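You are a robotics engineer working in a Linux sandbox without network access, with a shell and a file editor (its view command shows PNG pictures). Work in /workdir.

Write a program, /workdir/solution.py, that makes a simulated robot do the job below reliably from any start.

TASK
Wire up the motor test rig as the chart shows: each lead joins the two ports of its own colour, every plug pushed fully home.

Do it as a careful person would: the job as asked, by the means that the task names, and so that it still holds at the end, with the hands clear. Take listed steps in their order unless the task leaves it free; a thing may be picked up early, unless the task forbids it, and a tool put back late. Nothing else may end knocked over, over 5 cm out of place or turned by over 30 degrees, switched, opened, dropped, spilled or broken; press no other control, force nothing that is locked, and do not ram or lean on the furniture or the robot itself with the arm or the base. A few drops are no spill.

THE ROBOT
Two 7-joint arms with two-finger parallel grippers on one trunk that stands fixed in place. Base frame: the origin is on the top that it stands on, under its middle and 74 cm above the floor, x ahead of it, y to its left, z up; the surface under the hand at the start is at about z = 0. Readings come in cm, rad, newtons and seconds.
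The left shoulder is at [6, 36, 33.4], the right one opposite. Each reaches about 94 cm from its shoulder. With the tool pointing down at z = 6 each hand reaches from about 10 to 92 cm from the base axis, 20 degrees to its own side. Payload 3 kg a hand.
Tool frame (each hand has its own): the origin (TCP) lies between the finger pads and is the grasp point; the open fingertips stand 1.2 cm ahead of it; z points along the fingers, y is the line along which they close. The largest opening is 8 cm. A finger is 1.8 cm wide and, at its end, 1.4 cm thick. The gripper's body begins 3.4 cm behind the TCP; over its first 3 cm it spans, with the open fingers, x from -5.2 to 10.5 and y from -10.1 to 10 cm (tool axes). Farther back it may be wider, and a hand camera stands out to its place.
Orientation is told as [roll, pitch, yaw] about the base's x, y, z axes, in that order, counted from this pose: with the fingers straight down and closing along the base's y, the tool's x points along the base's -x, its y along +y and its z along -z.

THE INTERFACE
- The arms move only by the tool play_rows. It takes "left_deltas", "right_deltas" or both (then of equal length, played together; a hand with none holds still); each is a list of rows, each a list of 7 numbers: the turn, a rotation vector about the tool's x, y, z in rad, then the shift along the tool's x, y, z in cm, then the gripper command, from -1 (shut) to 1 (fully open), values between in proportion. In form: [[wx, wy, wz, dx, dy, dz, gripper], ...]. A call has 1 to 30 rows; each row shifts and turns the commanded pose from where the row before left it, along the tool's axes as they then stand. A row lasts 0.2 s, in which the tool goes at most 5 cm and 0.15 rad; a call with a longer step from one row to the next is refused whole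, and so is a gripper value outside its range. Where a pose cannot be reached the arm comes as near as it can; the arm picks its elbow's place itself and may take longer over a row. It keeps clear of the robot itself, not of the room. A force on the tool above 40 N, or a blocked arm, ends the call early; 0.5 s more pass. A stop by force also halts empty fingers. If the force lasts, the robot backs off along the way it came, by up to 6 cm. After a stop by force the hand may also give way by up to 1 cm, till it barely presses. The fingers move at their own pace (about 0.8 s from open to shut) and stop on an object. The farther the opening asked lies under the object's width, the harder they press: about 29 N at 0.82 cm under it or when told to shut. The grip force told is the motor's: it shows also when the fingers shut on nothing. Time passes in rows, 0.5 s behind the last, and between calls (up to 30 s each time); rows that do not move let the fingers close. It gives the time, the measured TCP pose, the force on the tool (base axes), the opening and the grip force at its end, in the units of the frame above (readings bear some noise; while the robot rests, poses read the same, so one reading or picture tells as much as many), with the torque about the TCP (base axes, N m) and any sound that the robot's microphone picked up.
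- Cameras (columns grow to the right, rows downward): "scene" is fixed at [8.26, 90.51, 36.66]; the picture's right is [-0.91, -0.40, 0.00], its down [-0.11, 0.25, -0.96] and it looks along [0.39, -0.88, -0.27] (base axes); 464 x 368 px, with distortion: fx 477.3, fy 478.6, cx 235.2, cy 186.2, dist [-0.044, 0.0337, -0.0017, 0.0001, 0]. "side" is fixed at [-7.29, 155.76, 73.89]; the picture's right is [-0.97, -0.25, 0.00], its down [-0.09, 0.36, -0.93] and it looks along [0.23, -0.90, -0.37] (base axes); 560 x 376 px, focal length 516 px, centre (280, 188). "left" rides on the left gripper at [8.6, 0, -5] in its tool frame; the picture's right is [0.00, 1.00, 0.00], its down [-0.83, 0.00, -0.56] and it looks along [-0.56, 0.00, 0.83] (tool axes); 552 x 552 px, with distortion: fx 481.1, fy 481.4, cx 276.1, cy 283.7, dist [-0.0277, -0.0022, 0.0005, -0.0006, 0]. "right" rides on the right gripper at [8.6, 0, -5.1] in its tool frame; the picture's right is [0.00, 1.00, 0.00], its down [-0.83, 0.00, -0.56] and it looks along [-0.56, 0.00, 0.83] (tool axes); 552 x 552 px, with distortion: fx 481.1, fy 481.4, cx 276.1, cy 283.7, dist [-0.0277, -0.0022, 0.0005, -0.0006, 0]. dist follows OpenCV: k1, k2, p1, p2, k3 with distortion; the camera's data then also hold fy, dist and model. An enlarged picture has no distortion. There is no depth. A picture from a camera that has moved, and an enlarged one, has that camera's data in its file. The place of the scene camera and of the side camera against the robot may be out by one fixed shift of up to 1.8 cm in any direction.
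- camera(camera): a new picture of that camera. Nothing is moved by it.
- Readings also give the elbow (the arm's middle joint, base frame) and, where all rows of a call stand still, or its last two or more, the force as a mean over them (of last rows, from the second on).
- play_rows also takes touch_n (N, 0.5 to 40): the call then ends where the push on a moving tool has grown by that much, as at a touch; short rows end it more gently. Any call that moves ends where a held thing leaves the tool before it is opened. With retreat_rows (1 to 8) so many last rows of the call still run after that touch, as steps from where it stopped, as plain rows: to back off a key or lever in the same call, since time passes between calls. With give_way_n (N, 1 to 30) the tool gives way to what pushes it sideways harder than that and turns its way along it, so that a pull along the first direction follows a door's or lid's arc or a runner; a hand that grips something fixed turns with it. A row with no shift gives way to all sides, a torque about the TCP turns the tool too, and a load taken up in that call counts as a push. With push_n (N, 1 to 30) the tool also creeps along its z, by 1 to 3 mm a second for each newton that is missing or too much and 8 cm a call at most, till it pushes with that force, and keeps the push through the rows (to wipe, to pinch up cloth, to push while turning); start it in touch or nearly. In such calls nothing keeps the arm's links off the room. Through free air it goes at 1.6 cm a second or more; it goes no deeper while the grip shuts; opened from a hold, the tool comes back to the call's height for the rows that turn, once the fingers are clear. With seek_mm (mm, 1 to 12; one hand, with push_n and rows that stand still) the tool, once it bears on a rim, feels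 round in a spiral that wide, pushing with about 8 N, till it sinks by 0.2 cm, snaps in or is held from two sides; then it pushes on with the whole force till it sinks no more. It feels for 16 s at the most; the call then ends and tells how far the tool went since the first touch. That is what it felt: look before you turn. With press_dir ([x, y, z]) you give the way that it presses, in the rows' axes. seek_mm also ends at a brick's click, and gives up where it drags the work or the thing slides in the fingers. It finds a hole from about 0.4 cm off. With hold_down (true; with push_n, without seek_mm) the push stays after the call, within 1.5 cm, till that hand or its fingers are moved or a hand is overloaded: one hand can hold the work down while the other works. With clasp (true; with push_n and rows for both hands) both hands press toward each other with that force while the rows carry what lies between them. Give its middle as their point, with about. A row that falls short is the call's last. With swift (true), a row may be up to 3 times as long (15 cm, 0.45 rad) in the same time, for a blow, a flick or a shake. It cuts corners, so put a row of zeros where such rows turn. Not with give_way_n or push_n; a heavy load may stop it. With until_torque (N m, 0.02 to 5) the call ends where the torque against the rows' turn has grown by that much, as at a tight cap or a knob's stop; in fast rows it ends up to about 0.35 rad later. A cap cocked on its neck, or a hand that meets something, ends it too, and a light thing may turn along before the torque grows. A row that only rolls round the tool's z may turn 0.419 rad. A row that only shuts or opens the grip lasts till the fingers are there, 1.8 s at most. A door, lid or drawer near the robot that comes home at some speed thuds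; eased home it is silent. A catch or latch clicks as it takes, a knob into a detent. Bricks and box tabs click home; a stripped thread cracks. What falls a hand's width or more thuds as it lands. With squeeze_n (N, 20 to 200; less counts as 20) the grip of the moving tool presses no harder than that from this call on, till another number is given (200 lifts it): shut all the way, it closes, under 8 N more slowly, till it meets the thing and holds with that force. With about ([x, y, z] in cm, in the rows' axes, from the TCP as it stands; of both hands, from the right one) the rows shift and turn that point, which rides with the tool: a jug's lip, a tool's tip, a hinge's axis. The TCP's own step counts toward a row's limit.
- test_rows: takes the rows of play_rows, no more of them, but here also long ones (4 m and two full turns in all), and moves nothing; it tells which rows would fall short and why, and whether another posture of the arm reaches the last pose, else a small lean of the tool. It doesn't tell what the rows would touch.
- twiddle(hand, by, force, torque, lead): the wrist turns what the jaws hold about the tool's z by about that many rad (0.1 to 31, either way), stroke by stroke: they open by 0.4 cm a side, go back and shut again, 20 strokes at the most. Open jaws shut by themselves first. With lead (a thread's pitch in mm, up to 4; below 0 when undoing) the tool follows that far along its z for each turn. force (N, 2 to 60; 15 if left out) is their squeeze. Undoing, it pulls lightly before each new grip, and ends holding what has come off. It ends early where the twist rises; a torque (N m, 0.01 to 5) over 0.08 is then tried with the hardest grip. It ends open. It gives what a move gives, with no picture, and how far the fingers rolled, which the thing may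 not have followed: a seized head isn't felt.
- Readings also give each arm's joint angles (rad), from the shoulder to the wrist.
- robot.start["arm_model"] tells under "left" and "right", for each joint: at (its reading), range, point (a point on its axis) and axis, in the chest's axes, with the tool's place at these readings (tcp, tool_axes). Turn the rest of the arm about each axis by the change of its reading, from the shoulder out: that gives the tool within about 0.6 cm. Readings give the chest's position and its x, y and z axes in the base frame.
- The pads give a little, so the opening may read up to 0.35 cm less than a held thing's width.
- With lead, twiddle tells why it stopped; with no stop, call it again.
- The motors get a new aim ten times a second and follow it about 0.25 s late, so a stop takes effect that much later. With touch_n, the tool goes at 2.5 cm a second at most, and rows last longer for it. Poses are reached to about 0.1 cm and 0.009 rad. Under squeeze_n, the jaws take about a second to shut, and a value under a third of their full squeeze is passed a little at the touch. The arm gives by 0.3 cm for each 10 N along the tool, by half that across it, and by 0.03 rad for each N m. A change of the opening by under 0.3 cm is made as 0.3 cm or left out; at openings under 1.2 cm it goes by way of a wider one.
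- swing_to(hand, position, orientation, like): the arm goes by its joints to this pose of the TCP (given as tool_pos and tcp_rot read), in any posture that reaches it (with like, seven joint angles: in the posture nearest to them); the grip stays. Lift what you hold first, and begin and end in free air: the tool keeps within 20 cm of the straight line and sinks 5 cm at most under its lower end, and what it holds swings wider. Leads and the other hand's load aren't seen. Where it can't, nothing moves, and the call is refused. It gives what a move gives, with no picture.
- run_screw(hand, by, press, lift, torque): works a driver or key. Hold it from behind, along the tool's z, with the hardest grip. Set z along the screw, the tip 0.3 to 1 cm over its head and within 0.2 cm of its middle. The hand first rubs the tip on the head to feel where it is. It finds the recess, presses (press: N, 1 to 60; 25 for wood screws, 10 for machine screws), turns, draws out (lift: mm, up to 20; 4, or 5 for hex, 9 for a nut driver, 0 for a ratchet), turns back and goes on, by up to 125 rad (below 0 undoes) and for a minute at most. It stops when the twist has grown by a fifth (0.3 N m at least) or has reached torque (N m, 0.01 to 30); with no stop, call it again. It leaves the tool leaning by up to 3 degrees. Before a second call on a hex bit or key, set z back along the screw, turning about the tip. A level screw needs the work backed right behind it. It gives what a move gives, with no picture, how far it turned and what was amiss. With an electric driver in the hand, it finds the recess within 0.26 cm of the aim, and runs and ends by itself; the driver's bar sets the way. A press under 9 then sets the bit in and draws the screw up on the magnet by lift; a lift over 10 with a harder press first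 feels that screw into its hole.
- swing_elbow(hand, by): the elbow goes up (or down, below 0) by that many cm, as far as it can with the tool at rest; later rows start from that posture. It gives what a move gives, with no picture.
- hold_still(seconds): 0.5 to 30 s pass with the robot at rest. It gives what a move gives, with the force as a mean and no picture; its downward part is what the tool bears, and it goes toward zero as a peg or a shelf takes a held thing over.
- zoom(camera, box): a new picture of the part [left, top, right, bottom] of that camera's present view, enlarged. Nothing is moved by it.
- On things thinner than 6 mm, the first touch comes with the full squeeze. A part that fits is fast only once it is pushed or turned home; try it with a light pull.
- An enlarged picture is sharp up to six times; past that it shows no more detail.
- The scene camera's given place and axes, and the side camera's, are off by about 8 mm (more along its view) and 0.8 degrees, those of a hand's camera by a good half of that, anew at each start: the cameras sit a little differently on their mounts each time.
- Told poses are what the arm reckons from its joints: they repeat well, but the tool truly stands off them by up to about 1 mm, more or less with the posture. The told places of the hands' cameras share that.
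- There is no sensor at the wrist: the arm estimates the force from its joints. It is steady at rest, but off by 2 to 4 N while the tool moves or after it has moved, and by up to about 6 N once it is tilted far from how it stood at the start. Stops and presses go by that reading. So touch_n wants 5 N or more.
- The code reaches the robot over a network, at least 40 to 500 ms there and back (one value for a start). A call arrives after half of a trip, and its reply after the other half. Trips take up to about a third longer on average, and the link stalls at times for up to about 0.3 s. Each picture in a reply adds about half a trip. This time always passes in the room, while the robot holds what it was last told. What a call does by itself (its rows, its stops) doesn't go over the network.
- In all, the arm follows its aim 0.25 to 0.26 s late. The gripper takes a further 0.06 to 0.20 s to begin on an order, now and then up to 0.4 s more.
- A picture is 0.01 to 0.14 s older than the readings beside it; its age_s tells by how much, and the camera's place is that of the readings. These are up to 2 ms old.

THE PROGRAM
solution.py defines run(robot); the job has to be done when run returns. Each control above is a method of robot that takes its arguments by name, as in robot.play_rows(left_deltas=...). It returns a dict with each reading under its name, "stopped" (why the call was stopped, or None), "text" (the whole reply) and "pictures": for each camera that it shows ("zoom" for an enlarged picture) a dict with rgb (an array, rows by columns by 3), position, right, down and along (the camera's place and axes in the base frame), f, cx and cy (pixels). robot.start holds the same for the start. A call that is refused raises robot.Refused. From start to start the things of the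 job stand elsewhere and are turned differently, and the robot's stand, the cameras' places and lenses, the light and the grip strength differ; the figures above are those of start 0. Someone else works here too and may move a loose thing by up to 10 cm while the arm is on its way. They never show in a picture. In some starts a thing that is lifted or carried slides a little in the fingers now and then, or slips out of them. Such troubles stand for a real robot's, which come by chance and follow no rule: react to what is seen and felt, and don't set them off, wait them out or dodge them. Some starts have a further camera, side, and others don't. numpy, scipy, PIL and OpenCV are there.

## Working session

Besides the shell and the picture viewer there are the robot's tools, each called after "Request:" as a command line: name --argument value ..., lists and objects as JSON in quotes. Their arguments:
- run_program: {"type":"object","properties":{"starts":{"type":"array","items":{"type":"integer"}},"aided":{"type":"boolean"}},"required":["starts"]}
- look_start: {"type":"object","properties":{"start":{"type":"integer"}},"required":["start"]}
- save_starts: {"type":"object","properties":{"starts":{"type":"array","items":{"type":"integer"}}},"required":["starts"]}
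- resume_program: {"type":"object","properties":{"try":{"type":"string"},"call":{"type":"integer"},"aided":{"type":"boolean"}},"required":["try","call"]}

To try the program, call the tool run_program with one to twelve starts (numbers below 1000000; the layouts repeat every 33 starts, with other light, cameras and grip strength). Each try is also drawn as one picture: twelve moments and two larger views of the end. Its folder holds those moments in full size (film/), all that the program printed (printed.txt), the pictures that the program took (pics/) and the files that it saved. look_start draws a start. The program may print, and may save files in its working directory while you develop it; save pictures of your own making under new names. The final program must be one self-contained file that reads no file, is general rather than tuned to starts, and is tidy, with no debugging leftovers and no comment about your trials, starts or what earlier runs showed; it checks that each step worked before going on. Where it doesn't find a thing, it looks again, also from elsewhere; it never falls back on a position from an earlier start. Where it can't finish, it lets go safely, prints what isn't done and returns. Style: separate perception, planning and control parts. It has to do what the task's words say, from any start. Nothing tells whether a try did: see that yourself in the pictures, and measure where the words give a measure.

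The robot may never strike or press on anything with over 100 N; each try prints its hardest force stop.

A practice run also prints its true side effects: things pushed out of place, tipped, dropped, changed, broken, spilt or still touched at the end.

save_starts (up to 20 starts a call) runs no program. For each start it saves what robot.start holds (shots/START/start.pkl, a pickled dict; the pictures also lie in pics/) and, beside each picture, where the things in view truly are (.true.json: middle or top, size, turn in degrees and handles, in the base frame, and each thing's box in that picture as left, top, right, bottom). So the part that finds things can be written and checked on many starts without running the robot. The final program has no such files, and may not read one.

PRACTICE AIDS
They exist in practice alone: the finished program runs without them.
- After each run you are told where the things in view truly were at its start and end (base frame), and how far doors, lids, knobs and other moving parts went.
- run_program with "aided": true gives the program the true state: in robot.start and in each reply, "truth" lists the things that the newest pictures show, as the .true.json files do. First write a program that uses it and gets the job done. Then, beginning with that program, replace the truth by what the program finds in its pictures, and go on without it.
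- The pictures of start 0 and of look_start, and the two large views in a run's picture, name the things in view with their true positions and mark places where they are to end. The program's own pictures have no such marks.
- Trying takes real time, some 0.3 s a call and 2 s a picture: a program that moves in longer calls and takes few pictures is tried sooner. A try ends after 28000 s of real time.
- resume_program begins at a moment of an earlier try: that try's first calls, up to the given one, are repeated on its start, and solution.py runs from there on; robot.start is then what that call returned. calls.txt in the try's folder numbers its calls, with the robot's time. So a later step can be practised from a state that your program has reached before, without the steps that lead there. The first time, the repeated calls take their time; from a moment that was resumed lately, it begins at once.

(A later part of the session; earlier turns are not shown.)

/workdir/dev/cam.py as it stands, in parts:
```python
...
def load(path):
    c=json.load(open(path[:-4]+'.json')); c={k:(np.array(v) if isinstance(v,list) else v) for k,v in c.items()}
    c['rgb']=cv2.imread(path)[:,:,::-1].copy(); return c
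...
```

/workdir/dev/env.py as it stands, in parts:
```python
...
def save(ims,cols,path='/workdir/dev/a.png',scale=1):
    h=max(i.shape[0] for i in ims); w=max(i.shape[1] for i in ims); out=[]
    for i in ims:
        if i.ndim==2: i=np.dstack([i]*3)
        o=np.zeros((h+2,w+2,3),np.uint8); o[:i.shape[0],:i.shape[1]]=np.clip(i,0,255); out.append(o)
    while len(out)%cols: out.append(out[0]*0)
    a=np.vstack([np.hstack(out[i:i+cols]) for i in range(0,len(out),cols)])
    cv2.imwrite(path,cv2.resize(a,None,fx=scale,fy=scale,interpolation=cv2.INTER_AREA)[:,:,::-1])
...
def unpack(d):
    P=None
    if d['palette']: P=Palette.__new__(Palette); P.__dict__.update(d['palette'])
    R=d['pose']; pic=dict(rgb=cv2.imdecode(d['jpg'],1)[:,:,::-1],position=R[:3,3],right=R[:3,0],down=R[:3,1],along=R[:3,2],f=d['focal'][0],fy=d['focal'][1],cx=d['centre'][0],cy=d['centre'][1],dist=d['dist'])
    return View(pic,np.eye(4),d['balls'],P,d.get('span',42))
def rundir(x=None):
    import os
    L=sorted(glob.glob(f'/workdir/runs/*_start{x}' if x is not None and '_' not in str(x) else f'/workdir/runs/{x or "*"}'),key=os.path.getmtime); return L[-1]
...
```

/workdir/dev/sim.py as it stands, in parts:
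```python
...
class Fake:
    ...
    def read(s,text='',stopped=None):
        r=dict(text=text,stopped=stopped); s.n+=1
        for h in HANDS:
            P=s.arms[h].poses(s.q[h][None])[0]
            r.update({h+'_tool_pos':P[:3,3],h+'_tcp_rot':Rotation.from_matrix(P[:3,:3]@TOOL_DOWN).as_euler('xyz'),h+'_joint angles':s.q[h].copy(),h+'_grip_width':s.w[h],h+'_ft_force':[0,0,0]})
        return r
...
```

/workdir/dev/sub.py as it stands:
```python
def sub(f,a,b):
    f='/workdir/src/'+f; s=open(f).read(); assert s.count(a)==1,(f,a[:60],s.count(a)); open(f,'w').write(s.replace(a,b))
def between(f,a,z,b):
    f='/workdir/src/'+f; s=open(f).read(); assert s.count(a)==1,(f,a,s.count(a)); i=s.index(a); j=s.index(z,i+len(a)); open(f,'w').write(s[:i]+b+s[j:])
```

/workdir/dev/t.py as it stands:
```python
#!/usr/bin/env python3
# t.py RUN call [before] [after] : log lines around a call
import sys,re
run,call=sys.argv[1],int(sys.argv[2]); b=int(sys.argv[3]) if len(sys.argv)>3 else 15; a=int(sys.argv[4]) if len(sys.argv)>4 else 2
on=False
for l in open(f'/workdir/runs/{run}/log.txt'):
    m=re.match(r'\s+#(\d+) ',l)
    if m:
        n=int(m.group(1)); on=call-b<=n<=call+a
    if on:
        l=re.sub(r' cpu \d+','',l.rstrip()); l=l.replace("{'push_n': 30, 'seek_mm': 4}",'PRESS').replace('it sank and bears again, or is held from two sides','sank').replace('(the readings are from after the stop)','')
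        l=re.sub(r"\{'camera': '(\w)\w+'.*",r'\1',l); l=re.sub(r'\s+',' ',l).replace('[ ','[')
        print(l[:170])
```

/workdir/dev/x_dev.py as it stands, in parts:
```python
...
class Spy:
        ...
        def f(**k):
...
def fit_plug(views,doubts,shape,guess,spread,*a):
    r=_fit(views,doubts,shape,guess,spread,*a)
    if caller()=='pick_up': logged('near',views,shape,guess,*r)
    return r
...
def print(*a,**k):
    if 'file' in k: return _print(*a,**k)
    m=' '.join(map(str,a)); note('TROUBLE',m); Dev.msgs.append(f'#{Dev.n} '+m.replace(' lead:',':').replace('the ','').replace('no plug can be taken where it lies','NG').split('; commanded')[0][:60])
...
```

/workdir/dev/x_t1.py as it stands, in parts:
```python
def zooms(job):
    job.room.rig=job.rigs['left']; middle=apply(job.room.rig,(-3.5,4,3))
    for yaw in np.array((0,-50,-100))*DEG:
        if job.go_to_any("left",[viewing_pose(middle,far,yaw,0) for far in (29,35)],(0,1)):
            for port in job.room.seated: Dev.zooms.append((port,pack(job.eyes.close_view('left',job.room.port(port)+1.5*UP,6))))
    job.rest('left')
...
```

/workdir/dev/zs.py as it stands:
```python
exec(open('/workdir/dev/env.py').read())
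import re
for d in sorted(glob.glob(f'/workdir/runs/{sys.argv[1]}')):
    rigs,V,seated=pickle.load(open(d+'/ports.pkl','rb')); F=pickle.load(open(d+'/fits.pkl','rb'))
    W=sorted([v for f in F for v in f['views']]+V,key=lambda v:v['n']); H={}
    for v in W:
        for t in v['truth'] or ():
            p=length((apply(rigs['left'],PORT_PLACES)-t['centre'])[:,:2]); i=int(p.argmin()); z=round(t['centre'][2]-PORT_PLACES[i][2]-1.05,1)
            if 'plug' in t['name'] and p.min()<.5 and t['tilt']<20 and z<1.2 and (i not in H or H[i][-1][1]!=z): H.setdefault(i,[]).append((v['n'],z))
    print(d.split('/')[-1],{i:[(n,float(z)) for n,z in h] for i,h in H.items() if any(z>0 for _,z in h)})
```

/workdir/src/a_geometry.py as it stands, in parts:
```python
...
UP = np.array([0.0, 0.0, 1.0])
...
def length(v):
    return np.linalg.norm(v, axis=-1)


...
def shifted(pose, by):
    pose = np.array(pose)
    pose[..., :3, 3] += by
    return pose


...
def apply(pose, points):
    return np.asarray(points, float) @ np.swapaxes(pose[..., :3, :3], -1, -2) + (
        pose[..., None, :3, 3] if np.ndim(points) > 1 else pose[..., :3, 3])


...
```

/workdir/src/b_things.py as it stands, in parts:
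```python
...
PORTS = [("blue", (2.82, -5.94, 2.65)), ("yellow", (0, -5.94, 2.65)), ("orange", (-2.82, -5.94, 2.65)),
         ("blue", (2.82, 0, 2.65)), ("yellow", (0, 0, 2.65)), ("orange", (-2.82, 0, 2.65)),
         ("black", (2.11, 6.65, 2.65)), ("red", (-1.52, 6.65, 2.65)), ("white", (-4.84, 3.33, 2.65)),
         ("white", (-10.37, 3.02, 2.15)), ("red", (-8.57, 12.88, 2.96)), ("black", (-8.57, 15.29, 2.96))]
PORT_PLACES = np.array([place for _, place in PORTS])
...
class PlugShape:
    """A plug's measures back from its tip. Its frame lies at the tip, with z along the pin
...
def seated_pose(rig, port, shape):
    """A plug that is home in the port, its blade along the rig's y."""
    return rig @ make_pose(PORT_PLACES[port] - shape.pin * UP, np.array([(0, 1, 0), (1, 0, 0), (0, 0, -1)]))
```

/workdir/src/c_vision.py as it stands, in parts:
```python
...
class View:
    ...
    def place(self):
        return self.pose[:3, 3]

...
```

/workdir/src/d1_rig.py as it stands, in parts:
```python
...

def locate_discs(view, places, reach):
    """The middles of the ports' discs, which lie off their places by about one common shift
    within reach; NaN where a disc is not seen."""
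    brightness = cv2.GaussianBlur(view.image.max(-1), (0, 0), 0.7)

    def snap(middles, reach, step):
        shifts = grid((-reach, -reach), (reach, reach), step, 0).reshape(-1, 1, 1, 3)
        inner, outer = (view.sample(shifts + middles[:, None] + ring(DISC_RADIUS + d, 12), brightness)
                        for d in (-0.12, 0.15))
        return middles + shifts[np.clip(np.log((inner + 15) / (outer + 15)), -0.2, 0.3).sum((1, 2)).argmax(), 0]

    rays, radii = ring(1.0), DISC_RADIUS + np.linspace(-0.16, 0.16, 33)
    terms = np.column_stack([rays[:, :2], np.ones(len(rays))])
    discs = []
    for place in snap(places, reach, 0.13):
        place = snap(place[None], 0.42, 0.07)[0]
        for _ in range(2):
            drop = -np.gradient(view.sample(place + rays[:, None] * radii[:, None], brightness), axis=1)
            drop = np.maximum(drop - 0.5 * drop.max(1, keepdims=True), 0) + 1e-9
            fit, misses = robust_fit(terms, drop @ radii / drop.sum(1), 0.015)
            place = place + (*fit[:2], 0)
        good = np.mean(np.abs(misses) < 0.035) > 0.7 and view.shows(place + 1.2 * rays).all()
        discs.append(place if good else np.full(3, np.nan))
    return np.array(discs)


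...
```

Request:
run_program --starts '[39,48,49,50,51,52,54,55,56,59]' --aided true

```text
start 39: the program ran to its end; ended at 2094 s after 1199 calls; force stops 0; side effects: none; picture: runs/075_start39/film.png
truly, at the start (base frame, cm): red lead middle [39.9, 30.4, 0.3]; red plug middle [34.0, 25.1, 0.6], turned 150.0 degrees; red plug middle [37.8, 22.8, 0.6], turned 150.0 degrees; black lead middle [21.2, 28.3, 0.3]; black plug middle [21.3, 20.3, 0.6], turned -162.0 degrees; black plug middle [25.5, 21.5, 0.6], turned -161.0 degrees; blue lead middle [31.5, -24.9, 0.3]; blue plug middle [28.8, -17.3, 0.6], turned -174.0 degrees; blue plug middle [33.2, -17.1, 0.6], turned -175.0 degrees; yellow lead middle [23.3, -22.3, 0.3]; yellow plug middle [19.9, -15.1, 0.6], turned -169.0 degrees; yellow plug middle [24.3, -14.4, 0.6], turned -169.0 degrees; orange lead middle [6.9, -20.8, 0.3]; orange plug middle [2.9, -13.9, 0.6], turned -164.0 degrees; orange plug middle [7.2, -12.8, 0.6], turned -164.0 degrees; white lead middle [4.4, 17.3, 0.3]
truly, at the end (base frame, cm): red lead middle [23.5, 12.4, 5.5]; red plug middle [19.2, 13.1, 4.0], turned 121.0 degrees; red plug middle [26.2, 6.9, 3.7], turned 180.0 degrees; black lead middle [23.8, 9.6, 8.3]; black plug middle [29.8, 6.9, 3.7], turned 46.0 degrees; black plug middle [19.2, 15.5, 4.0], turned 14.0 degrees; blue lead middle [33.9, -2.1, 8.5]; blue plug middle [30.5, -5.6, 3.7], turned -45.0 degrees; blue plug middle [30.5, 0.3, 3.7], turned 151.0 degrees; yellow lead middle [31.4, -2.3, 8.2]; yellow plug middle [27.7, -5.6, 3.7], turned -91.0 degrees; yellow plug middle [27.7, 0.3, 3.7], turned 165.0 degrees; orange lead middle [14.6, -29.2, 1.9]; orange plug middle [7.9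, -26.1, 0.6], turned -117.0 degrees; orange plug middle [8.5, -24.8, 0.8], turned -126.0 degrees; white lead middle [40.0, 17.7, 1.9]
8 cpu 164 #235 yellow: NG / #319 orange: left hand did not get there (out of reach) / #323 left hand did not get there (out of reach) / #343 orange: NG / #389 orange: NG / #406 orange: NG / #446 white: NG / #485 white: there is no way to lay lead down / #545 white: there is no way to lay lead down / #590 white: left hand did not get there (stopped in row 10 (left  / #851 orange: NG / #868 orange: NG / #885 orange: NG / #902 orange: NG / #993 white: something is in fingers' way / #1031 white: something is in fingers' way / #1070 white: there is no way to lay lead down / #1147 white: there is no way to port

start 48: the program ran to its end; ended at 1638 s after 870 calls; force stops 2, the hardest at 44 N; side effects: none; picture: runs/075_start48/film.png
truly, at the start (base frame, cm): red lead middle [43.8, 28.8, 0.3]; red plug middle [41.6, 21.1, 0.6], turned -177.0 degrees; red plug middle [46.0, 21.1, 0.6], turned -177.0 degrees; black lead middle [20.4, 23.0, 0.3]; black plug middle [20.0, 15.1, 0.6], turned -165.0 degrees; black plug middle [24.2, 16.1, 0.6], turned -166.0 degrees; blue lead middle [45.7, -24.6, 0.3]; blue plug middle [42.5, -17.3, 0.6], turned -170.0 degrees; blue plug middle [46.9, -16.7, 0.6], turned -171.0 degrees; yellow lead middle [38.4, -26.4, 0.3]; yellow plug middle [32.9, -20.7, 0.6], turned -150.0 degrees; yellow plug middle [36.8, -18.6, 0.6], turned -150.0 degrees; orange lead middle [23.3, -23.7, 0.3]; orange plug middle [19.4, -16.8, 0.6], turned -165.0 degrees; orange plug middle [23.7, -15.7, 0.6], turned -165.0 degrees; white lead middle [20.1, 31.4, 0.3]
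truly, at the end (base frame, cm): red lead middle [32.5, 11.5, 6.7]; red plug middle [29.2, 13.1, 4.0], turned 122.0 degrees; red plug middle [36.2, 6.9, 3.7], turned -89.0 degrees; black lead middle [35.1, 13.7, 7.1]; black plug middle [29.2, 15.5, 4.0], turned 149.0 degrees; black plug middle [39.8, 6.9, 3.7], turned 127.0 degrees; blue lead middle [43.7, -1.3, 7.6]; blue plug middle [40.5, -5.6, 3.7], turned -59.0 degrees; blue plug middle [40.5, 0.3, 3.7], turned 133.0 degrees; yellow lead middle [39.2, -0.9, 6.1]; yellow plug middle [37.7, -5.6, 3.7], turned 9.0 degrees; yellow plug middle [37.7, 0.3, 3.7], turned 137.0 degrees; orange lead middle [38.0, -2.6, 8.2]; orange plug middle [34.9, 0.3, 3.7], turned -135.0 degrees; orange plug middle [34.9, -5.6, 3.7], turned 164.0 degrees; white lead middle [31.4, 0.2, 7.9]
12 cpu 83 #231 yellow: right arm was stopped (stopped (right hand): force o

start 49: the program ran to its end; ended at 1467 s after 938 calls; force stops 3, the hardest at 40 N; side effects: none; picture: runs/075_start49/film.png
truly, at the start (base frame, cm): red lead middle [50.6, 32.8, 0.3]; red plug middle [45.6, 26.7, 0.6], turned 159.0 degrees; red plug middle [49.6, 24.9, 0.6], turned 159.0 degrees; black lead middle [29.9, 31.4, 0.3]; black plug middle [32.3, 23.8, 0.6], turned -145.0 degrees; black plug middle [35.9, 26.2, 0.6], turned -145.0 degrees; blue lead middle [40.5, -22.9, 0.3]; blue plug middle [40.1, -14.9, 0.6], turned 169.0 degrees; blue plug middle [44.4, -15.9, 0.6], turned 169.0 degrees; yellow lead middle [31.6, -25.1, 0.3]; yellow plug middle [30.7, -17.2, 0.6], turned 172.0 degrees; yellow plug middle [35.1, -17.9, 0.6], turned 172.0 degrees; orange lead middle [17.4, -17.0, 0.3]; orange plug middle [12.3,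 -11.0, 0.6], turned -154.0 degrees; orange plug middle [16.3, -9.1, 0.6], turned -154.0 degrees; white lead middle [20.7, 31.0, 0.3]
truly, at the end (base frame, cm): red lead middle [34.8, 11.1, 7.4]; red plug middle [29.2, 13.1, 4.0], turned -89.0 degrees; red plug middle [36.2, 6.9, 3.7], turned 123.0 degrees; black lead middle [35.2, 12.5, 8.4]; black plug middle [39.8, 6.9, 3.7], turned -44.0 degrees; black plug middle [29.2, 15.5, 4.0], turned 135.0 degrees; blue lead middle [43.6, -2.8, 8.7]; blue plug middle [40.5, 0.3, 3.7], turned 172.0 degrees; blue plug middle [40.5, -5.6, 3.7], turned -61.0 degrees; yellow lead middle [40.8, -1.4, 8.8]; yellow plug middle [37.7, -5.6, 3.7], turned -90.0 degrees; yellow plug middle [37.7, 0.3, 3.7], turned 135.0 degrees; orange lead middle [37.7, -3.7, 8.9]; orange plug middle [34.9, 0.3, 3.7], turned -178.0 degrees; orange plug middle [34.9, -5.6, 3.7], turned 90.0 degrees; white lead middle [30.6, 5.6, 8.1]
12 cpu 90 #82 blue: NG / #566 white: NG

start 50: the program ran to its end; ended at 1779 s after 889 calls; force stops 0; side effects: none; picture: runs/075_start50/film.png
truly, at the start (base frame, cm): red lead middle [43.0, 32.6, 0.3]; red plug middle [39.8, 25.4, 0.6], turned 175.0 degrees; red plug middle [44.2, 24.8, 0.6], turned 174.0 degrees; black lead middle [31.4, 30.5, 0.3]; black plug middle [31.2, 22.5, 0.6], turned -164.0 degrees; black plug middle [35.5, 23.6, 0.6], turned -163.0 degrees; blue lead middle [44.8, -28.9, 0.3]; blue plug middle [40.3, -22.3, 0.6], turned -159.0 degrees; blue plug middle [44.4, -20.9, 0.6], turned -160.0 degrees; yellow lead middle [35.2, -26.2, 0.3]; yellow plug middle [31.7, -19.1, 0.6], turned -168.0 degrees; yellow plug middle [36.0, -18.3, 0.6], turned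 -168.0 degrees; orange lead middle [19.4, -19.0, 0.3]; orange plug middle [22.1, -11.5, 0.6], turned 146.0 degrees; orange plug middle [25.7, -14.1, 0.6], turned 146.0 degrees; white lead middle [24.9, 32.6, 0.3]
truly, at the end (base frame, cm): red lead middle [33.6, 9.4, 11.0]; red plug middle [29.2, 13.1, 4.0], turned -74.0 degrees; red plug middle [36.2, 6.9, 3.7], turned 61.0 degrees; black lead middle [34.0, 10.0, 9.9]; black plug middle [39.8, 6.9, 3.7], turned -138.0 degrees; black plug middle [29.2, 15.5, 4.0], turned 1.0 degrees; blue lead middle [44.0, -1.8, 7.4]; blue plug middle [40.5, -5.6, 3.7], turned -51.0 degrees; blue plug middle [40.5, 0.3, 3.7], turned 135.0 degrees; yellow lead middle [39.1, -0.2, 6.2]; yellow plug middle [37.7, -5.6, 3.7], turned -47.0 degrees; yellow plug middle [37.7, 0.3, 3.7], turned 94.0 degrees; orange lead middle [37.7, -1.4, 9.2]; orange plug middle [34.9, -5.6, 3.7], turned 0.0 degrees; orange plug middle [34.9, 0.3, 3.7], turned 165.0 degrees; white lead middle [31.5, 0.8, 6.8]
12 cpu 82

start 51: the program ran to its end; ended at 1254 s after 804 calls; force stops 0; side effects: none; picture: runs/075_start51/film.png
truly, at the start (base frame, cm): red lead middle [40.5, 31.5, 0.3]; red plug middle [40.5, 23.5, 0.6], turned -162.0 degrees; red plug middle [44.7, 24.7, 0.6], turned -162.0 degrees; black lead middle [31.5, 30.3, 0.3]; black plug middle [31.8, 22.3, 0.6], turned -160.0 degrees; black plug middle [36.0, 23.7, 0.6], turned -159.0 degrees; blue lead middle [42.5, -22.5, 0.3]; blue plug middle [40.7, -14.7, 0.6], turned 179.0 degrees; blue plug middle [45.1, -14.9, 0.6], turned 178.0 degrees; yellow lead middle [34.3, -27.9, 0.3]; yellow plug middle [31.0, -20.7, 0.6], turned -170.0 degrees;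 yellow plug middle [35.4, -20.0, 0.6], turned -170.0 degrees; orange lead middle [19.5, -26.5, 0.3]; white lead middle [23.2, 20.1, 0.3]; white plug middle [18.5, 14.0, 0.6], turned -149.0 degrees; white plug middle [22.6, 12.4, 0.6], turned -22.0 degrees
truly, at the end (base frame, cm): red lead middle [34.6, 11.7, 9.3]; red plug middle [29.2, 13.1, 4.0], turned -89.0 degrees; red plug middle [36.2, 6.9, 4.0], turned 65.0 degrees; black lead middle [35.4, 12.3, 9.8]; black plug middle [39.8, 6.9, 3.7], turned 18.0 degrees; black plug middle [29.2, 15.5, 4.0], turned 135.0 degrees; blue lead middle [43.2, -2.6, 9.7]; blue plug middle [40.5, -5.6, 3.7], turned -46.0 degrees; blue plug middle [40.5, 0.3, 3.7], turned 135.0 degrees; yellow lead middle [40.0, -0.9, 9.3]; yellow plug middle [37.7, -5.6, 3.7], turned -2.0 degrees; yellow plug middle [37.7, 0.3, 3.7], turned 179.0 degrees; orange lead middle [37.6, -3.6, 9.2]; orange plug middle [34.9, 0.3, 3.7], turned -137.0 degrees; orange plug middle [34.9, -5.6, 3.7], turned 90.0 degrees; white lead middle [32.7, 4.9, 5.5]
12 cpu 72

start 52: the program ran to its end; ended at 1244 s after 808 calls; force stops 1, the hardest at 40 N; side effects: none; picture: runs/075_start52/film.png
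truly, at the start (base frame, cm): red lead middle [42.0, 35.3, 0.3]; red plug middle [40.8, 27.4, 0.6], turned -170.0 degrees; red plug middle [45.2, 28.0, 0.6], turned -170.0 degrees; black lead middle [33.3, 35.2, 0.4]; black plug middle [30.6, 27.8, 0.6], turned 163.0 degrees; black plug middle [34.6, 27.4, 0.6], turned 175.0 degrees; blue lead middle [40.9, -23.9, 0.3]; blue plug middle [39.9, -16.0, 0.6], turned 174.0 degrees; blue plug middle [44.2, -16.6, 0.6], turned 173.0 degrees; yellow lead middle [28.1, -26.1, 0.3]; yellow plug middle [30.7, -18.6, 0.6], turned 146.0 degrees; yellow plug middle [34.3, -21.1, 0.6], turned 146.0 degrees; orange lead middle [20.8, -23.2, 0.3]; orange plug middle [19.0, -15.4, 0.6], turned 179.0 degrees; orange plug middle [23.4, -15.6, 0.6], turned 179.0 degrees; white lead middle [27.6, 34.2, 0.3]
truly, at the end (base frame, cm): red lead middle [34.4, 11.4, 9.8]; red plug middle [29.2, 13.1, 4.0], turned -89.0 degrees; red plug middle [36.2, 6.9, 3.7], turned 50.0 degrees; black lead middle [36.4, 12.8, 8.7]; black plug middle [29.2, 15.5, 4.0], turned -89.0 degrees; black plug middle [39.8, 6.9, 3.7], turned 62.0 degrees; blue lead middle [43.6, -2.0, 9.4]; blue plug middle [40.5, -5.6, 3.7], turned -60.0 degrees; blue plug middle [40.5, 0.3, 3.7], turned 155.0 degrees; yellow lead middle [40.4, -3.3, 9.4]; yellow plug middle [37.7, 0.3, 3.7], turned -136.0 degrees; yellow plug middle [37.7, -5.6, 3.7], turned 76.0 degrees; orange lead middle [37.7, -3.4, 9.4]; orange plug middle [34.9, 0.3, 3.7], turned 179.0 degrees; orange plug middle [34.9, -5.6, 3.7], turned 91.0 degrees; white lead middle [31.1, 0.5, 7.8]
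12 cpu 78

start 54: the program ran to its end; ended at 1727 s after 1043 calls; force stops 0; side effects: none; picture: runs/075_start54/film.png
truly, at the start (base frame, cm): red lead middle [43.6, 27.7, 0.3]; red plug middle [40.1, 20.6, 0.6], turned 172.0 degrees; red plug middle [44.4, 19.8, 0.6], turned 172.0 degrees; black lead middle [20.4, 21.0, 0.3]; black plug middle [19.6, 13.1, 0.6], turned -168.0 degrees; black plug middle [24.0, 13.9, 0.6], turned -167.0 degrees; blue lead middle [45.0, -26.9, 0.3]; blue plug middle [41.2, -19.9, 0.6], turned -165.0 degrees; blue plug middle [45.5, -19.0, 0.6], turned -166.0 degrees; yellow lead middle [33.7, -29.4, 0.3]; yellow plug middle [31.1, -21.9, 0.6], turned -176.0 degrees; yellow plug middle [35.5, -21.7, 0.6], turned -176.0 degrees; orange lead middle [20.9, -19.7, 0.3]; orange plug middle [22.7, -12.0, 0.6], turned 152.0 degrees; orange plug middle [26.6, -14.2, 0.6], turned 152.0 degrees; white lead middle [10.6, 16.8, 0.3]
truly, at the end (base frame, cm): red lead middle [34.0, 13.0, 6.8]; red plug middle [29.2, 13.1, 4.0], turned 119.0 degrees; red plug middle [36.2, 6.9, 3.7], turned 165.0 degrees; black lead middle [35.5, 13.7, 8.8]; black plug middle [29.2, 15.5, 4.0], turned 163.0 degrees; black plug middle [39.8, 6.9, 3.7], turned 120.0 degrees; blue lead middle [43.3, -3.1, 9.2]; blue plug middle [40.5, 0.3, 3.7], turned 179.0 degrees; blue plug middle [40.5, -5.6, 3.7], turned 136.0 degrees; yellow lead middle [40.7, -0.8, 8.2]; yellow plug middle [37.7, -5.6, 3.7], turned -85.0 degrees; yellow plug middle [37.7, 0.3, 3.7], turned 133.0 degrees; orange lead middle [37.1, -0.6, 8.3]; orange plug middle [34.9, -5.6, 3.7], turned -2.0 degrees; orange plug middle [34.9, 0.3, 3.7], turned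 -180.0 degrees; white lead middle [28.9, 1.6, 8.7]
12 cpu 97 #622 white: plug did not snap in / #668 white: something is in fingers' way

start 55: the program ran to its end; ended at 1499 s after 874 calls; force stops 0; side effects: none; picture: runs/075_start55/film.png
truly, at the start (base frame, cm): red lead middle [42.9, 30.6, 0.3]; red plug middle [42.3, 22.6, 0.6], turned -166.0 degrees; red plug middle [46.6, 23.5, 0.6], turned -166.0 degrees; black lead middle [33.0, 30.2, 0.3]; black plug middle [31.2, 22.4, 0.6], turned -175.0 degrees; black plug middle [35.6, 22.6, 0.6], turned -174.0 degrees; blue lead middle [42.3, -28.4, 0.3]; blue plug middle [39.4, -20.9, 0.6], turned -173.0 degrees; blue plug middle [43.8, -20.6, 0.6], turned -174.0 degrees; yellow lead middle [32.1, -27.9, 0.3]; yellow plug middle [30.0, -20.3, 0.6], turned -178.0 degrees; yellow plug middle [34.4, -20.3, 0.6], turned -179.0 degrees; orange lead middle [19.1, -25.5, 0.3]; orange plug middle [17.8, -17.6, 0.6], turned 175.0 degrees; orange plug middle [22.2, -18.1, 0.6], turned 175.0 degrees; white lead middle [26.3, 33.3, 0.3]
truly, at the end (base frame, cm): red lead middle [34.9, 11.7, 9.0]; red plug middle [29.2, 13.1, 4.0], turned -89.0 degrees; red plug middle [36.2, 6.9, 3.7], turned 49.0 degrees; black lead middle [35.3, 12.4, 10.3]; black plug middle [29.2, 15.5, 4.0], turned 165.0 degrees; black plug middle [39.8, 6.9, 3.7], turned 50.0 degrees; blue lead middle [44.0, -2.6, 8.9]; blue plug middle [40.5, -5.6, 3.7], turned -32.0 degrees; blue plug middle [40.5, 0.3, 3.7], turned 121.0 degrees; yellow lead middle [40.4, -0.4, 7.8]; yellow plug middle [37.7, -5.6, 3.7], turned -90.0 degrees; yellow plug middle [37.7, 0.3, 3.7], turned 135.0 degrees; orange lead middle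 [34.5, -1.6, 5.3]; orange plug middle [34.9, -5.6, 3.7], turned 0.0 degrees; orange plug middle [34.9, 0.3, 3.7], turned 178.0 degrees; white lead middle [29.8, 3.7, 4.0]
12 cpu 78 #459 white: plug is not where it was seen

start 56: the program ran to its end; ended at 1691 s after 931 calls; force stops 0; side effects: none; picture: runs/075_start56/film.png
truly, at the start (base frame, cm): red lead middle [42.0, 32.1, 0.3]; red plug middle [39.8, 24.5, 0.6], turned -178.0 degrees; red plug middle [44.2, 24.4, 0.6], turned -178.0 degrees; black lead middle [34.4, 32.7, 0.3]; black plug middle [31.9, 25.1, 0.6], turned 180.0 degrees; black plug middle [36.3, 25.0, 0.6], turned -180.0 degrees; blue lead middle [46.7, -21.1, 0.3]; blue plug middle [41.9, -14.8, 0.6], turned -151.0 degrees; blue plug middle [45.9, -13.1, 0.6], turned -151.0 degrees; yellow lead middle [34.5, -27.0, 0.3]; yellow plug middle [30.3, -20.3, 0.6], turned -162.0 degrees; yellow plug middle [34.5, -19.0, 0.6], turned -162.0 degrees; orange lead middle [24.3, -23.1, 0.3]; orange plug middle [20.8, -15.9, 0.6], turned -168.0 degrees; orange plug middle [25.1, -15.1, 0.6], turned -168.0 degrees; white lead middle [13.7, 18.2, 0.3]
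truly, at the end (base frame, cm): red lead middle [33.8, 9.6, 10.8]; red plug middle [29.2, 13.1, 4.0], turned -72.0 degrees; red plug middle [36.2, 6.9, 3.7], turned 58.0 degrees; black lead middle [33.5, 9.7, 9.4]; black plug middle [39.8, 6.9, 3.7], turned 176.0 degrees; black plug middle [29.2, 15.5, 4.0], turned 7.0 degrees; blue lead middle [43.2, -1.5, 6.2]; blue plug middle [40.5, -5.6, 3.7], turned -37.0 degrees; blue plug middle [40.5, 0.3, 3.7], turned 134.0 degrees; yellow lead middle [39.0, -0.3, 6.3]; yellow plug middle [37.7, -5.6, 3.7], turned 13.0 degrees; yellow plug middle [37.7, 0.3, 3.7], turned 170.0 degrees; orange lead middle [34.5, -2.3, 5.3]; orange plug middle [34.9, -5.6, 3.7], turned 44.0 degrees; orange plug middle [34.9, 0.3, 3.7], turned 95.0 degrees; white lead middle [31.0, 0.7, 8.6]
12 cpu 82

start 59: the program ran to its end; ended at 1859 s after 1081 calls; force stops 0; side effects: none; picture: runs/075_start59/film.png
truly, at the start (base frame, cm): red lead middle [45.1, 33.6, 0.3]; red plug middle [44.6, 25.7, 0.6], turned -166.0 degrees; red plug middle [48.9, 26.6, 0.6], turned -166.0 degrees; black lead middle [35.3, 30.0, 0.3]; black plug middle [31.7, 22.9, 0.6], turned 171.0 degrees; black plug middle [36.0, 22.1, 0.6], turned 172.0 degrees; blue lead middle [40.2, -24.1, 0.3]; yellow lead middle [32.1, -26.3, 0.3]; yellow plug middle [31.8, -18.3, 0.6], turned 167.0 degrees; yellow plug middle [36.1, -19.4, 0.6], turned 167.0 degrees; orange lead middle [21.5, -18.4, 0.3]; orange plug middle [20.0, -10.6, 0.6], turned -152.0 degrees; white lead middle [19.7, 25.2, 0.3]; white plug middle [16.8, 18.0, 0.6], turned -134.0 degrees; white plug middle [21.2, 17.6, 0.6], turned -169.0 degrees; wiring chart middle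 [57.2, 1.6, 13.3], turned -89.0 degrees
truly, at the end (base frame, cm): red lead middle [30.9, 11.4, 8.7]; red plug middle [29.2, 13.1, 4.0], turned -169.0 degrees; red plug middle [36.2, 6.9, 3.7], turned 95.0 degrees; black lead middle [34.3, 10.6, 8.4]; black plug middle [39.8, 6.9, 4.0], turned 4.0 degrees; black plug middle [29.2, 15.5, 4.0], turned 91.0 degrees; blue lead middle [42.7, -1.4, 5.3]; blue plug middle [40.5, -5.6, 3.7], turned -65.0 degrees; blue plug middle [40.5, 0.3, 3.7], turned 135.0 degrees; yellow lead middle [40.2, -3.8, 9.6]; yellow plug middle [37.7, 0.3, 3.7], turned 180.0 degrees; yellow plug middle [37.7, -5.6, 3.7], turned 77.0 degrees; orange lead middle [38.0, -3.5, 8.8]; orange plug middle [34.9, 0.3, 3.7], turned 180.0 degrees; orange plug middle [34.9, -5.6, 3.7], turned 75.0 degrees; white lead middle [31.1, 0.3, 8.2]
12 cpu 106 #875 red: a plug is out of its port again / #962 red: NG
```

```bash
cd /workdir; python3 dev/zs.py '075*'; cat > dev/zz.py <<'EOF'
exec(open('/workdir/dev/env.py').read())
ims=[]
for a in sys.argv[1:]:
    r,_,ps=a.partition(':')
    Z=pickle.load(open(rundir(r)+'/zooms.pkl','rb'))
    for p in map(int,ps.split(',')):
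        for q,z in Z:
            if q==p:
                im=np.clip(cv2.resize(unpack(z).image,(300,300),interpolation=cv2.INTER_AREA)*1.3,0,255).astype(np.uint8); cv2.putText(im,f'{r[-2:]} p{p}',(3,16),0,.55,(255,255,255),1); ims.append(im)
save(ims,min(6,len(ims)),scale=.85)
EOF
python3 dev/zz.py 075_start51:7,6 075_start59:6,7 075_start52:10,11
```

```text
075_start39 {}
075_start48 {}
075_start49 {}
075_start50 {}
075_start51 {7: [(652, 0.2), (758, 0.3)]}
075_start52 {}
075_start54 {}
075_start55 {}
075_start56 {}
075_start59 {9: [(531, 0.2)], 8: [(694, 0.2)], 6: [(929, 0.3)]}
```

View /workdir/dev/a.png

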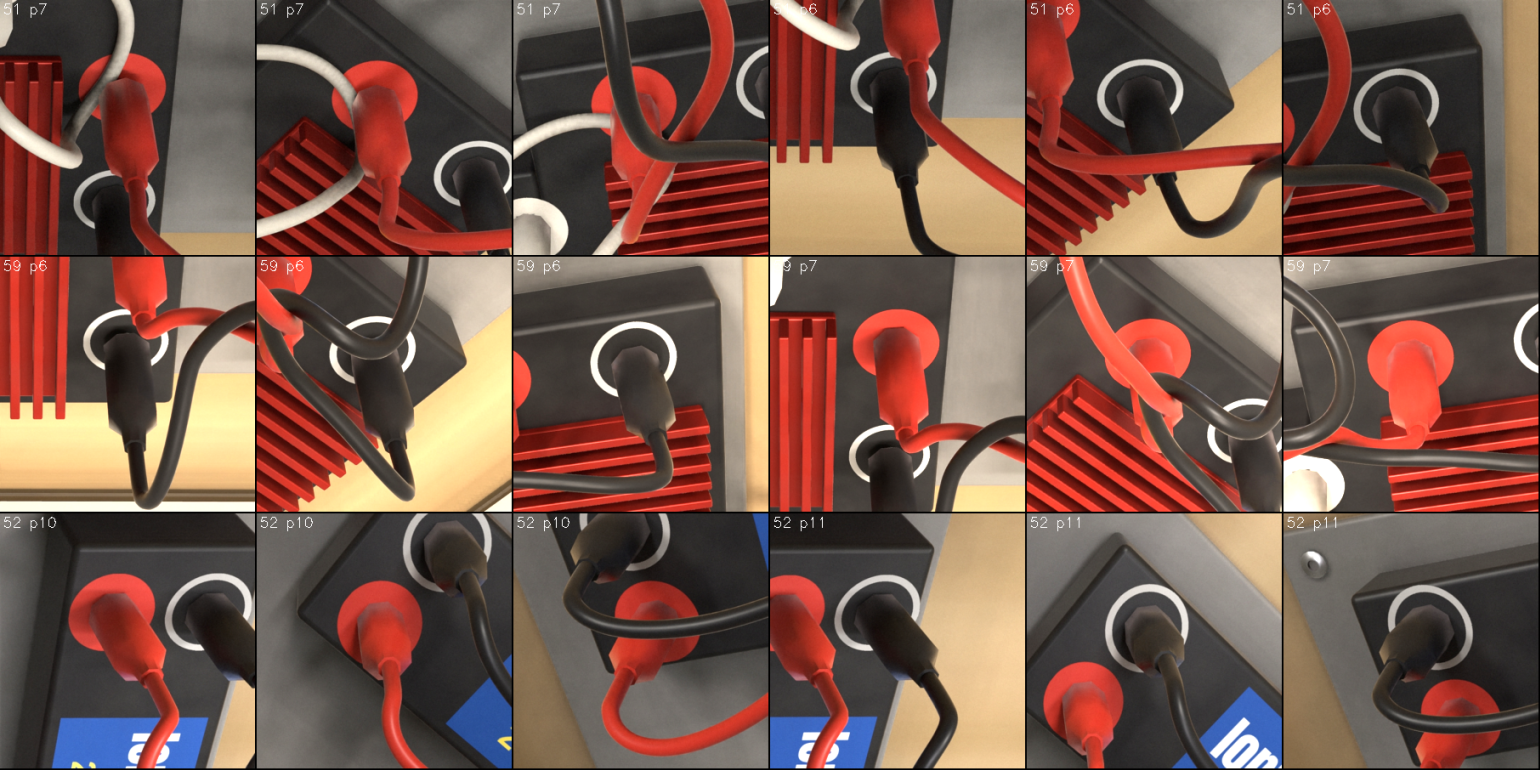

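```bash
cd /workdir && python3 dev/t.py 075_start59 850 3 28 | cut -c1-150; grep -n "> connect\|> check\|TROUBLE\|> push_again" runs/075_start59/log.txt | tail -12 | cut -c1-80; echo; python3 dev/t.py 075_start51 640 8 4 | cut -c1-150; grep " port [67] " runs/075_start5[19]/log.txt
```

```text
 #847 t1488 play r [29.16 15.44 10.29] [0 -2 135] w 1.09 F [0. -1. -0.]
 curl 179
> push_pin_home right black>11 .
 #848 t1490 play r [29.17 15.52 9.13] [0 -2 135] w 1.09 F [2. 1. 0.]
> measure_hold right .
 #849 zoom r
 fit 71 hold black tip [0.18 0.02 3.78] tilt [3. -0.] abs 0 moved [0.02 0.03 0.09] [0.02 -0. ] roll 0 fit 0.74
 #850 zoom r
 disc [0.1 -0.02 0. ]
 #851 t1492 play r [29.26 15.52 7.14] [0 -3 136] w 1.09 F [1. -0. 2.]
 #852 t1503 play r [29.23 15.37 5.82] [-1 -3 136] w 1.05 F [1. 2. 0.] {'push_n': 10, 'seek_mm': 4} sank
> twist_home right
 #853 t1506 play r [29.2 15.46 5.04] [-1 -3 136] w 1.07 F [2. 0. 20.] {'push_n': 24, 'give_way_n': 2} heard: snap
 #854 t1506 play r [29.18 15.45 5.04] [-1 -3 136] w 1.05 F [2. 3. 9.]
 #855 t1508 play r [29.18 15.44 5.03] [-1 -3 136] w 1.75 F [1. -0. 1.]
 #856 t1509 play r [29.14 15.04 6.7 ] [-1 -3 136] w 1.75 F [1. 0. -2.]
> push_on_shoulder right black 11 .
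 #857 t1510 play r [29.09 15.36 7.11] [0 0 135] w 1.77 F [2. -3. -6.]
 #858 t1512 play r [29.12 15.39 7.02] [0 0 135] w 1.22 F [1. -3. -0.] the held thing left the tool
 #859 t1513 play r [29.22 15.49 6.98] [0 0 135] w 0.73 F [-1. -9. 16.] {'push_n': 12}
 #860 t1516 play r [29.13 15.32 6.81] [0 0 136] w 0.9 F [1. -0. -1.] the held thing left the tool
 #861 t1517 play r [29.13 15.32 6.81] [0 0 136] w 1.7 F [0. -1. -1.]
 #862 t1519 play r [29.09 15.21 8.95] [0 0 136] w 1.7 F [2. 1. -0.] heard: pop
 #863 t1521 play r [29.11 15.24 8.92] [0 0 136] w 5.51 F [2. 1. -1.]
 #864 t1524 play r [31.11 13.1 17.94] [0 0 136] w 5.51 F [2. -1. -2.]
 #865 t1525 play r [31.12 13.1 17.93] [0 0 136] w 6.0 F [2. -1. -2.]
 #866 t1528 swin r [36.99 -37.05 43.98] [0 0 90] w 6.0 F [0. 0. -1.]
> check_ports
 #867 t1529 play l [37.01 37.03 44.03] [0 0 -90] w 7.99 F [1. -1. -1.]
 #868 t1532 swin l [38.34 19.08 33.41] [1 0 -46] w 7.99 F [0. 2. -0.]
 #869 t1534 swin l [26.7 4.37 22.06] [0 0 0] w 7.99 F [2. 0. -0.]
 #870 camera l
 #871 t1537 swin l [29.47 10.12 22.04] [0 0 -50] w 7.99 F [0. -1. -1.]
 #872 camera l
 #873 t1540 swin l [35.66 11.81 22.02] [0 0 -100] w 7.99 F [1. 0. -1.]
 #874 camera l
 #875 t1542 swin l [37.01 36.99 44.04] [0 0 -90] w 7.99 F [0. -0. 1.]
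 port 0 [0. 0.65]
 port 3 [0.04 0.64]
 port 1 [0.07 0.62]
 port 4 [0.07 0.7 ]
 port 2 [0.02 0.68]
 port 5 [0.02 0.68]
 port 9 [-0.01 0.67]
 port 8 [0.05 0.77]
TROUBLE red lead: a plug is out of its port again
 port 7 [0.03 0.58]
 port 11 [-0. 0.57]
> connect black>6
> pick_up black>6
> choose_pick black>6
 #876 t1545 swin l [31.23 17.58 31.9 ] [-13 17 -61] w 7.99 F [1. 1. -0.]
 #877 t1547 swin l [20.62 10.59 25.04] [0 34 -40] w 7.99 F [2. 2. -1.]
 #878 camera l
875:> connect red>10 cpu 61
953:> connect red>7 cpu 68
1028:> connect black>11 cpu 75
1105:> check_ports cpu 83
1123:TROUBLE red lead: a plug is out of its port again
1126:> connect black>6 cpu 84
1192:> check_ports cpu 88
1218:> connect red>10 cpu 89
1255:TROUBLE red lead: no plug can be taken where it lies
1259:> check_ports cpu 94
1280:> connect red>10 cpu 95
1357:> check_ports cpu 101

 #632 t1023 play l [36.15 6.95 5.12] [-1 -1 60] w 1.01 F [-1. -0. 24.] {'push_n': 24, 'give_way_n': 2} heard: snap
 #633 t1024 play l [36.11 6.97 5.19] [-1 -1 60] w 1.01 F [4. -4. 2.]
 #634 t1025 play l [36.09 7.06 5.2 ] [-1 -1 60] w 1.71 F [0. 4. 1.]
 #635 t1027 play l [35.83 7.14 6.97] [-1 -1 60] w 1.71 F [0. 0. -1.]
> push_on_shoulder left red 7 .
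 #636 t1028 play l [36.34 6.99 7.06] [0 0 59] w 1.71 F [0. 1. 1.]
 #637 t1028 play l [36.32 7. 7.07] [0 0 60] w 0.72 F [-1. 2. 2.]
 #638 t1030 play l [36.34 7.01 6.59] [0 0 60] w 1.19 F [-1. 0. 2.] {'push_n': 12}
 #639 t1031 play l [36.28 7.01 6.69] [0 0 60] w 0.9 F [-1. -0. 1.]
 #640 t1032 play l [36.32 6.96 6.7 ] [0 0 60] w 1.71 F [-1. 0. 1.]
 #641 t1033 play l [36.34 6.96 8.91] [0 0 60] w 1.71 F [-1. 0. -1.]
 #642 t1034 play l [36.33 6.96 8.91] [0 0 60] w 5.51 F [-0. 0. -1.]
 #643 t1036 play l [35.58 5.66 14.88] [0 0 60] w 5.51 F [-1. 1. -2.]
 #644 t1038 play l [35.6 5.65 14.88] [0 0 60] w 6.0 F [-1. 1. -1.]
runs/075_start51/log.txt:   port 7 [0.27 0.51] 
runs/075_start51/log.txt:   port 6 [-0.01  0.51] 
runs/075_start59/log.txt:   port 7 [0.03 0.58] 
runs/075_start59/log.txt:   port 7 [0.04 0.56] 
runs/075_start59/log.txt:   port 6 [0.   0.57] 
runs/075_start59/log.txt:   port 7 [0.07 0.56] 
runs/075_start59/log.txt:   port 6 [0.36 0.54] 
runs/075_start59/log.txt:   port 7 [0.18 0.55] 
runs/075_start59/log.txt:   port 6 [0.01 0.54] 
```

```bash
cd /workdir && python3 dev/t.py 075_start59 912 6 15 | cut -c1-150; python3 dev/t.py 075_start59 529 6 6 | cut -c1-150 | head -20
```

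```text
 #906 t1598 swin l [39.97 7.05 9.99] [0 -1 -135] w 1.04 F [0. 1. -0.]
> push_pin_home left black>6 .
 #907 t1599 play l [39.96 6.93 8.9 ] [0 -1 -135] w 1.04 F [-0. 1. 0.]
> measure_hold left .
 #908 zoom l
 fit 76 hold black tip [0.02 -0.01 3.8 ] tilt [0. -0.] abs 0 moved [-0. -0. 0.06] [-0.01 -0. ] roll 0 fit 0.84
 #909 zoom l
 disc [-0.05 -0.02 0. ]
 #910 t1602 play l [39.91 6.95 6.9 ] [0 -1 -135] w 1.04 F [1. -0. 1.]
 #911 t1605 play l [39.89 6.95 5.67] [0 0 -135] w 1.04 F [-0. -0. 1.] {'push_n': 10, 'seek_mm': 4} sank
> twist_home left
 #912 t1607 play l [39.91 6.95 5.04] [-1 -1 -135] w 1.04 F [-3. 3. 23.] {'push_n': 24, 'give_way_n': 2} heard: snap
 #913 t1608 play l [39.91 6.96 5.07] [-1 -1 -135] w 1.05 F [6. -5. 2.]
 #914 t1610 play l [39.93 6.94 5.08] [-1 -1 -135] w 1.73 F [2. -1. -1.]
 #915 t1611 play l [39.74 7.19 6.83] [-1 -1 -135] w 1.73 F [2. 1. -2.]
> push_on_shoulder left black 6 .
 #916 t1612 play l [39.94 6.93 7.04] [0 0 -135] w 1.75 F [0. 1. -1.]
 #917 t1613 play l [39.94 6.94 7.06] [0 0 -135] w 1.19 F [1. 1. -1.] the held thing left the tool
 #918 t1615 play l [39.92 6.93 6.4 ] [0 0 -135] w 1.05 F [2. -0. -1.] {'push_n': 12}
 #919 t1616 play l [39.92 6.93 6.41] [0 0 -135] w 1.04 F [2. 0. -1.]
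 #920 t1618 play l [40.01 6.98 6.41] [0 0 -135] w 1.73 F [1. 0. -2.]
 #921 t1619 play l [39.91 6.94 8.43] [0 0 -135] w 1.72 F [2. -1. -5.]
 #922 t1620 play l [39.96 6.95 8.61] [0 0 -135] w 5.53 F [1. 2. -0.]
 #923 t1623 play l [37.85 4.85 17.31] [-1 0 -135] w 5.53 F [2. -1. 0.]
 #924 t1624 play l [37.9 4.78 17.39] [-1 0 -135] w 6.04 F [2. -0. -0.]
 #925 t1627 swin l [36.99 36.98 44.02] [0 0 -90] w 6.04 F [-1. -1. -2.]
> check_ports
 #926 t1629 play l [37.01 36.96 44. ] [0 0 -90] w 8.01 F [-1. -2. -2.]
 #927 t1631 swin l [38.33 19.06 33.42] [1 0 -46] w 8.01 F [2. 1. -0.]
 #523 t916 play l [25.23 1.48 17.19] [0 0 40] w 6.04 F [1. 1. -2.]
 #524 t918 swin l [35.77 10.05 25.75] [-1 1 -2] w 6.04 F [-1. -1. -2.]
 #525 t921 swin l [40.63 23.53 35.05] [-2 -1 -45] w 6.04 F [-0. -2. -2.]
 #526 t924 swin l [36.99 37.02 44.02] [0 0 -90] w 6.04 F [1. -0. -1.]
> connect white>8
> pick_up white>8
> choose_pick white>8
 #527 t925 play r [37.01 -37. 43.97] [0 0 90] w 8.01 F [0. -1. -0.]
 #528 t928 swin r [35.24 -17.21 34.61] [16 6 48] w 8.01 F [2. -1. -0.]
 #529 t930 swin r [21.39 -2.63 25. ] [0 34 0] w 8.01 F [2. -0. 0.]
 #530 camera r
 #531 zoom r
 #532 t934 swin r [23.6 1.8 18.13] [6 3 88] w 8.01 F [2. -1. -0.]
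 #533 t935 swin r [22.98 3.83 17.17] [0 0 112] w 8.01 F [1. -2. -0.]
 #534 zoom r
 fit 42 rest white [20.53 9.12 0.61] slope -13 moved [0.02 -0.1 0.16] [-0.22 0.03] roll 0 fit 0.89 | err [0.03 0.12 -0.19] 77
 #535 t939 play r [23. 3.81 17.17] [0 0 112] w 3.45 F [1. -2. -0.]
```

```bash
cd /workdir && ls dev/bak | tr '\n' ' '; grep -c shoulder dev/bak/src_0{56,61,73}/i_job.py; ls runs/056_start0 runs/061_start1 | tr '\n' ' '; cat > dev/zs2.py <<'EOF'
exec(open('/workdir/dev/env.py').read())
tot=0
for d in sorted(p[:-9] for g in sys.argv[1:] for p in glob.glob(f'/workdir/runs/{g}/fits.pkl')):
    F=pickle.load(open(d+'/fits.pkl','rb')); k=int(d.split('start')[-1])%33; rig=pickle.load(open(f'/workdir/dev/cache/{k}.pkl','rb'))['rig']
    W=sorted([v for f in F for v in f['views']],key=lambda v:v['n']); H={}
    for v in W:
        for t in v['truth'] or ():
            p=length((apply(rig,PORT_PLACES)-t['centre'])[:,:2]); i=int(p.argmin()); z=round(t['centre'][2]-PORT_PLACES[i][2]-1.05,1)
            if 'plug' in t['name'] and 'white' not in t['name'] and p.min()<.5 and t['tilt']<20 and z<1.2 and (i not in H or H[i][-1][1]!=z): H.setdefault(i,[]).append((v['n'],z))
    tot+=len(H); o={i:[(n,float(z)) for n,z in h] for i,h in H.items() if any(z>0 for _,z in h)}
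    if o: print(d.split('/')[-1],o)
print(tot)
EOF
python3 dev/zs2.py '056*'; python3 dev/zs2.py '061*'; python3 dev/zs2.py '07[345]*'
```

```text
cable_side.py src_036 src_045 src_047 src_055 src_056 src_061 src_072 src_073 src_074 dev/bak/src_056/i_job.py:0
dev/bak/src_061/i_job.py:4
dev/bak/src_073/i_job.py:4
runs/056_start0: calls.txt film film.png fits.pkl log.txt pics ports.pkl printed.txt solution.py states.pkl  runs/061_start1: calls.txt film film.png fits.pkl log.txt pics ports.pkl printed.txt solution.py states.pkl 056_start10 {5: [(341, 0.2)], 4: [(538, 0.2)]}
056_start13 {2: [(232, 0.0), (331, 0.1)], 5: [(281, 0.0), (331, 0.1)]}
056_start2 {5: [(410, 0.2)], 11: [(647, -0.0), (711, 0.2)]}
056_start8 {3: [(381, 0.1)]}
056_start9 {6: [(707, 0.1)]}
65
061_start1 {10: [(918, 0.2)]}
061_start4 {10: [(1116, -0.0), (1353, 0.1)]}
061_start6 {2: [(217, 0.0), (1368, 0.2)], 3: [(633, 0.3)]}
70
073_start1 {1: [(218, 0.0), (238, 0.1), (339, 0.0)]}
073_start15 {2: [(1077, 0.1), (1092, 0.2)]}
073_start3 {7: [(769, 0.3)]}
074_start15 {3: [(162, 0.1)]}
074_start27 {2: [(373, 0.0), (400, 0.1)], 5: [(439, 0.2)]}
074_start5 {1: [(226, 0.0), (412, 0.3)]}
075_start51 {7: [(652, 0.2)]}
075_start59 {6: [(938, 0.3)]}
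234
```

```bash
cd /workdir && python3 - <<'EOF'
exec(open('/workdir/dev/sub.py').read())
sub('d1_rig.py','def locate_discs(view, places, reach):','def locate_discs(view, places, reach, least=0.7):')
sub('d1_rig.py','np.mean(np.abs(misses) < 0.035) > 0.7','np.mean(np.abs(misses) < 0.035) > least')
sub('d1_rig.py','within reach; NaN where a disc is not seen.','within reach; NaN where less than the least share of a disc\'s rim is seen.')
EOF
cat > dev/t58.py <<'EOF'
exec(open('/workdir/dev/env.py').read())
def rise1(view,rig,port,shape):
    seat=seated_pose(rig,port,shape); place=apply(rig,PORT_PLACES[port]); off=locate_discs(view,place[None],0.2,.45)[0]-place
    if not length(off)<.35: return np.nan,0,seat
    seat=shifted(seat,off)
    pose,(fit,)=max((fit_plug([view],[0.01],shape,shifted(seat,r*UP),(0.02,0.02,0.3,0.01,0.01),0.0,(0.2,0.12,0.1)) for r in (0,.4)),key=lambda r:r[1][0])
    return (pose-seat)[2,3],fit,pose
if sys.argv[0].endswith('t58.py'):
  A=[]
  for d in sorted(glob.glob(f'/workdir/runs/{sys.argv[1]}')):
    rigs,V,seated=pickle.load(open(d+'/ports.pkl','rb')); Z=pickle.load(open(d+'/zooms.pkl','rb'))
    for port in seated:
        sh=PlugShape(PORTS[port][0]); R=np.array([rise1(unpack(z),rigs['left'],port,sh)[:2] for p,z in Z if p==port]); ok=R[:,1]>.4
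        m=np.median(R[ok,0]) if ok.any() else np.nan; A.append((port,m))
        if not abs(m)<.1: print(d[-11:],port,R[:,0],R[:,1])
  A=np.array(A)
  for p in range(12): a=A[A[:,0]==p,1]; print(p,np.round(np.nanmedian(a),2),np.round(np.nanstd(a),2),end=' | ')
EOF
python3 dev/t58.py '075*' | cut -c1-320 | tail -45
```

```text
075_start39 10 [-0.03  0.35] [0.7  0.49]
075_start51 7 [0.15 0.35 0.12] [0.66 0.59 0.37]
075_start55 8 [0.33 0.43 0.18] [0.22 0.22 0.21]
075_start56 3 [nan nan nan] [0. 0. 0.]
075_start59 6 [0.27 0.03 0.27] [0.75 0.62 0.63]
0 -0.0 0.02 | 1 0.02 0.01 | 2 -0.0 0.01 | 3 -0.02 0.03 | 4 0.01 0.01 | 5 0.02 0.02 | 6 -0.03 0.09 | 7 0.01 0.07 | 8 0.02 0.03 | 9 0.01 0.01 | 10 0.0 0.06 | 11 -0.01 0.03 | 
```

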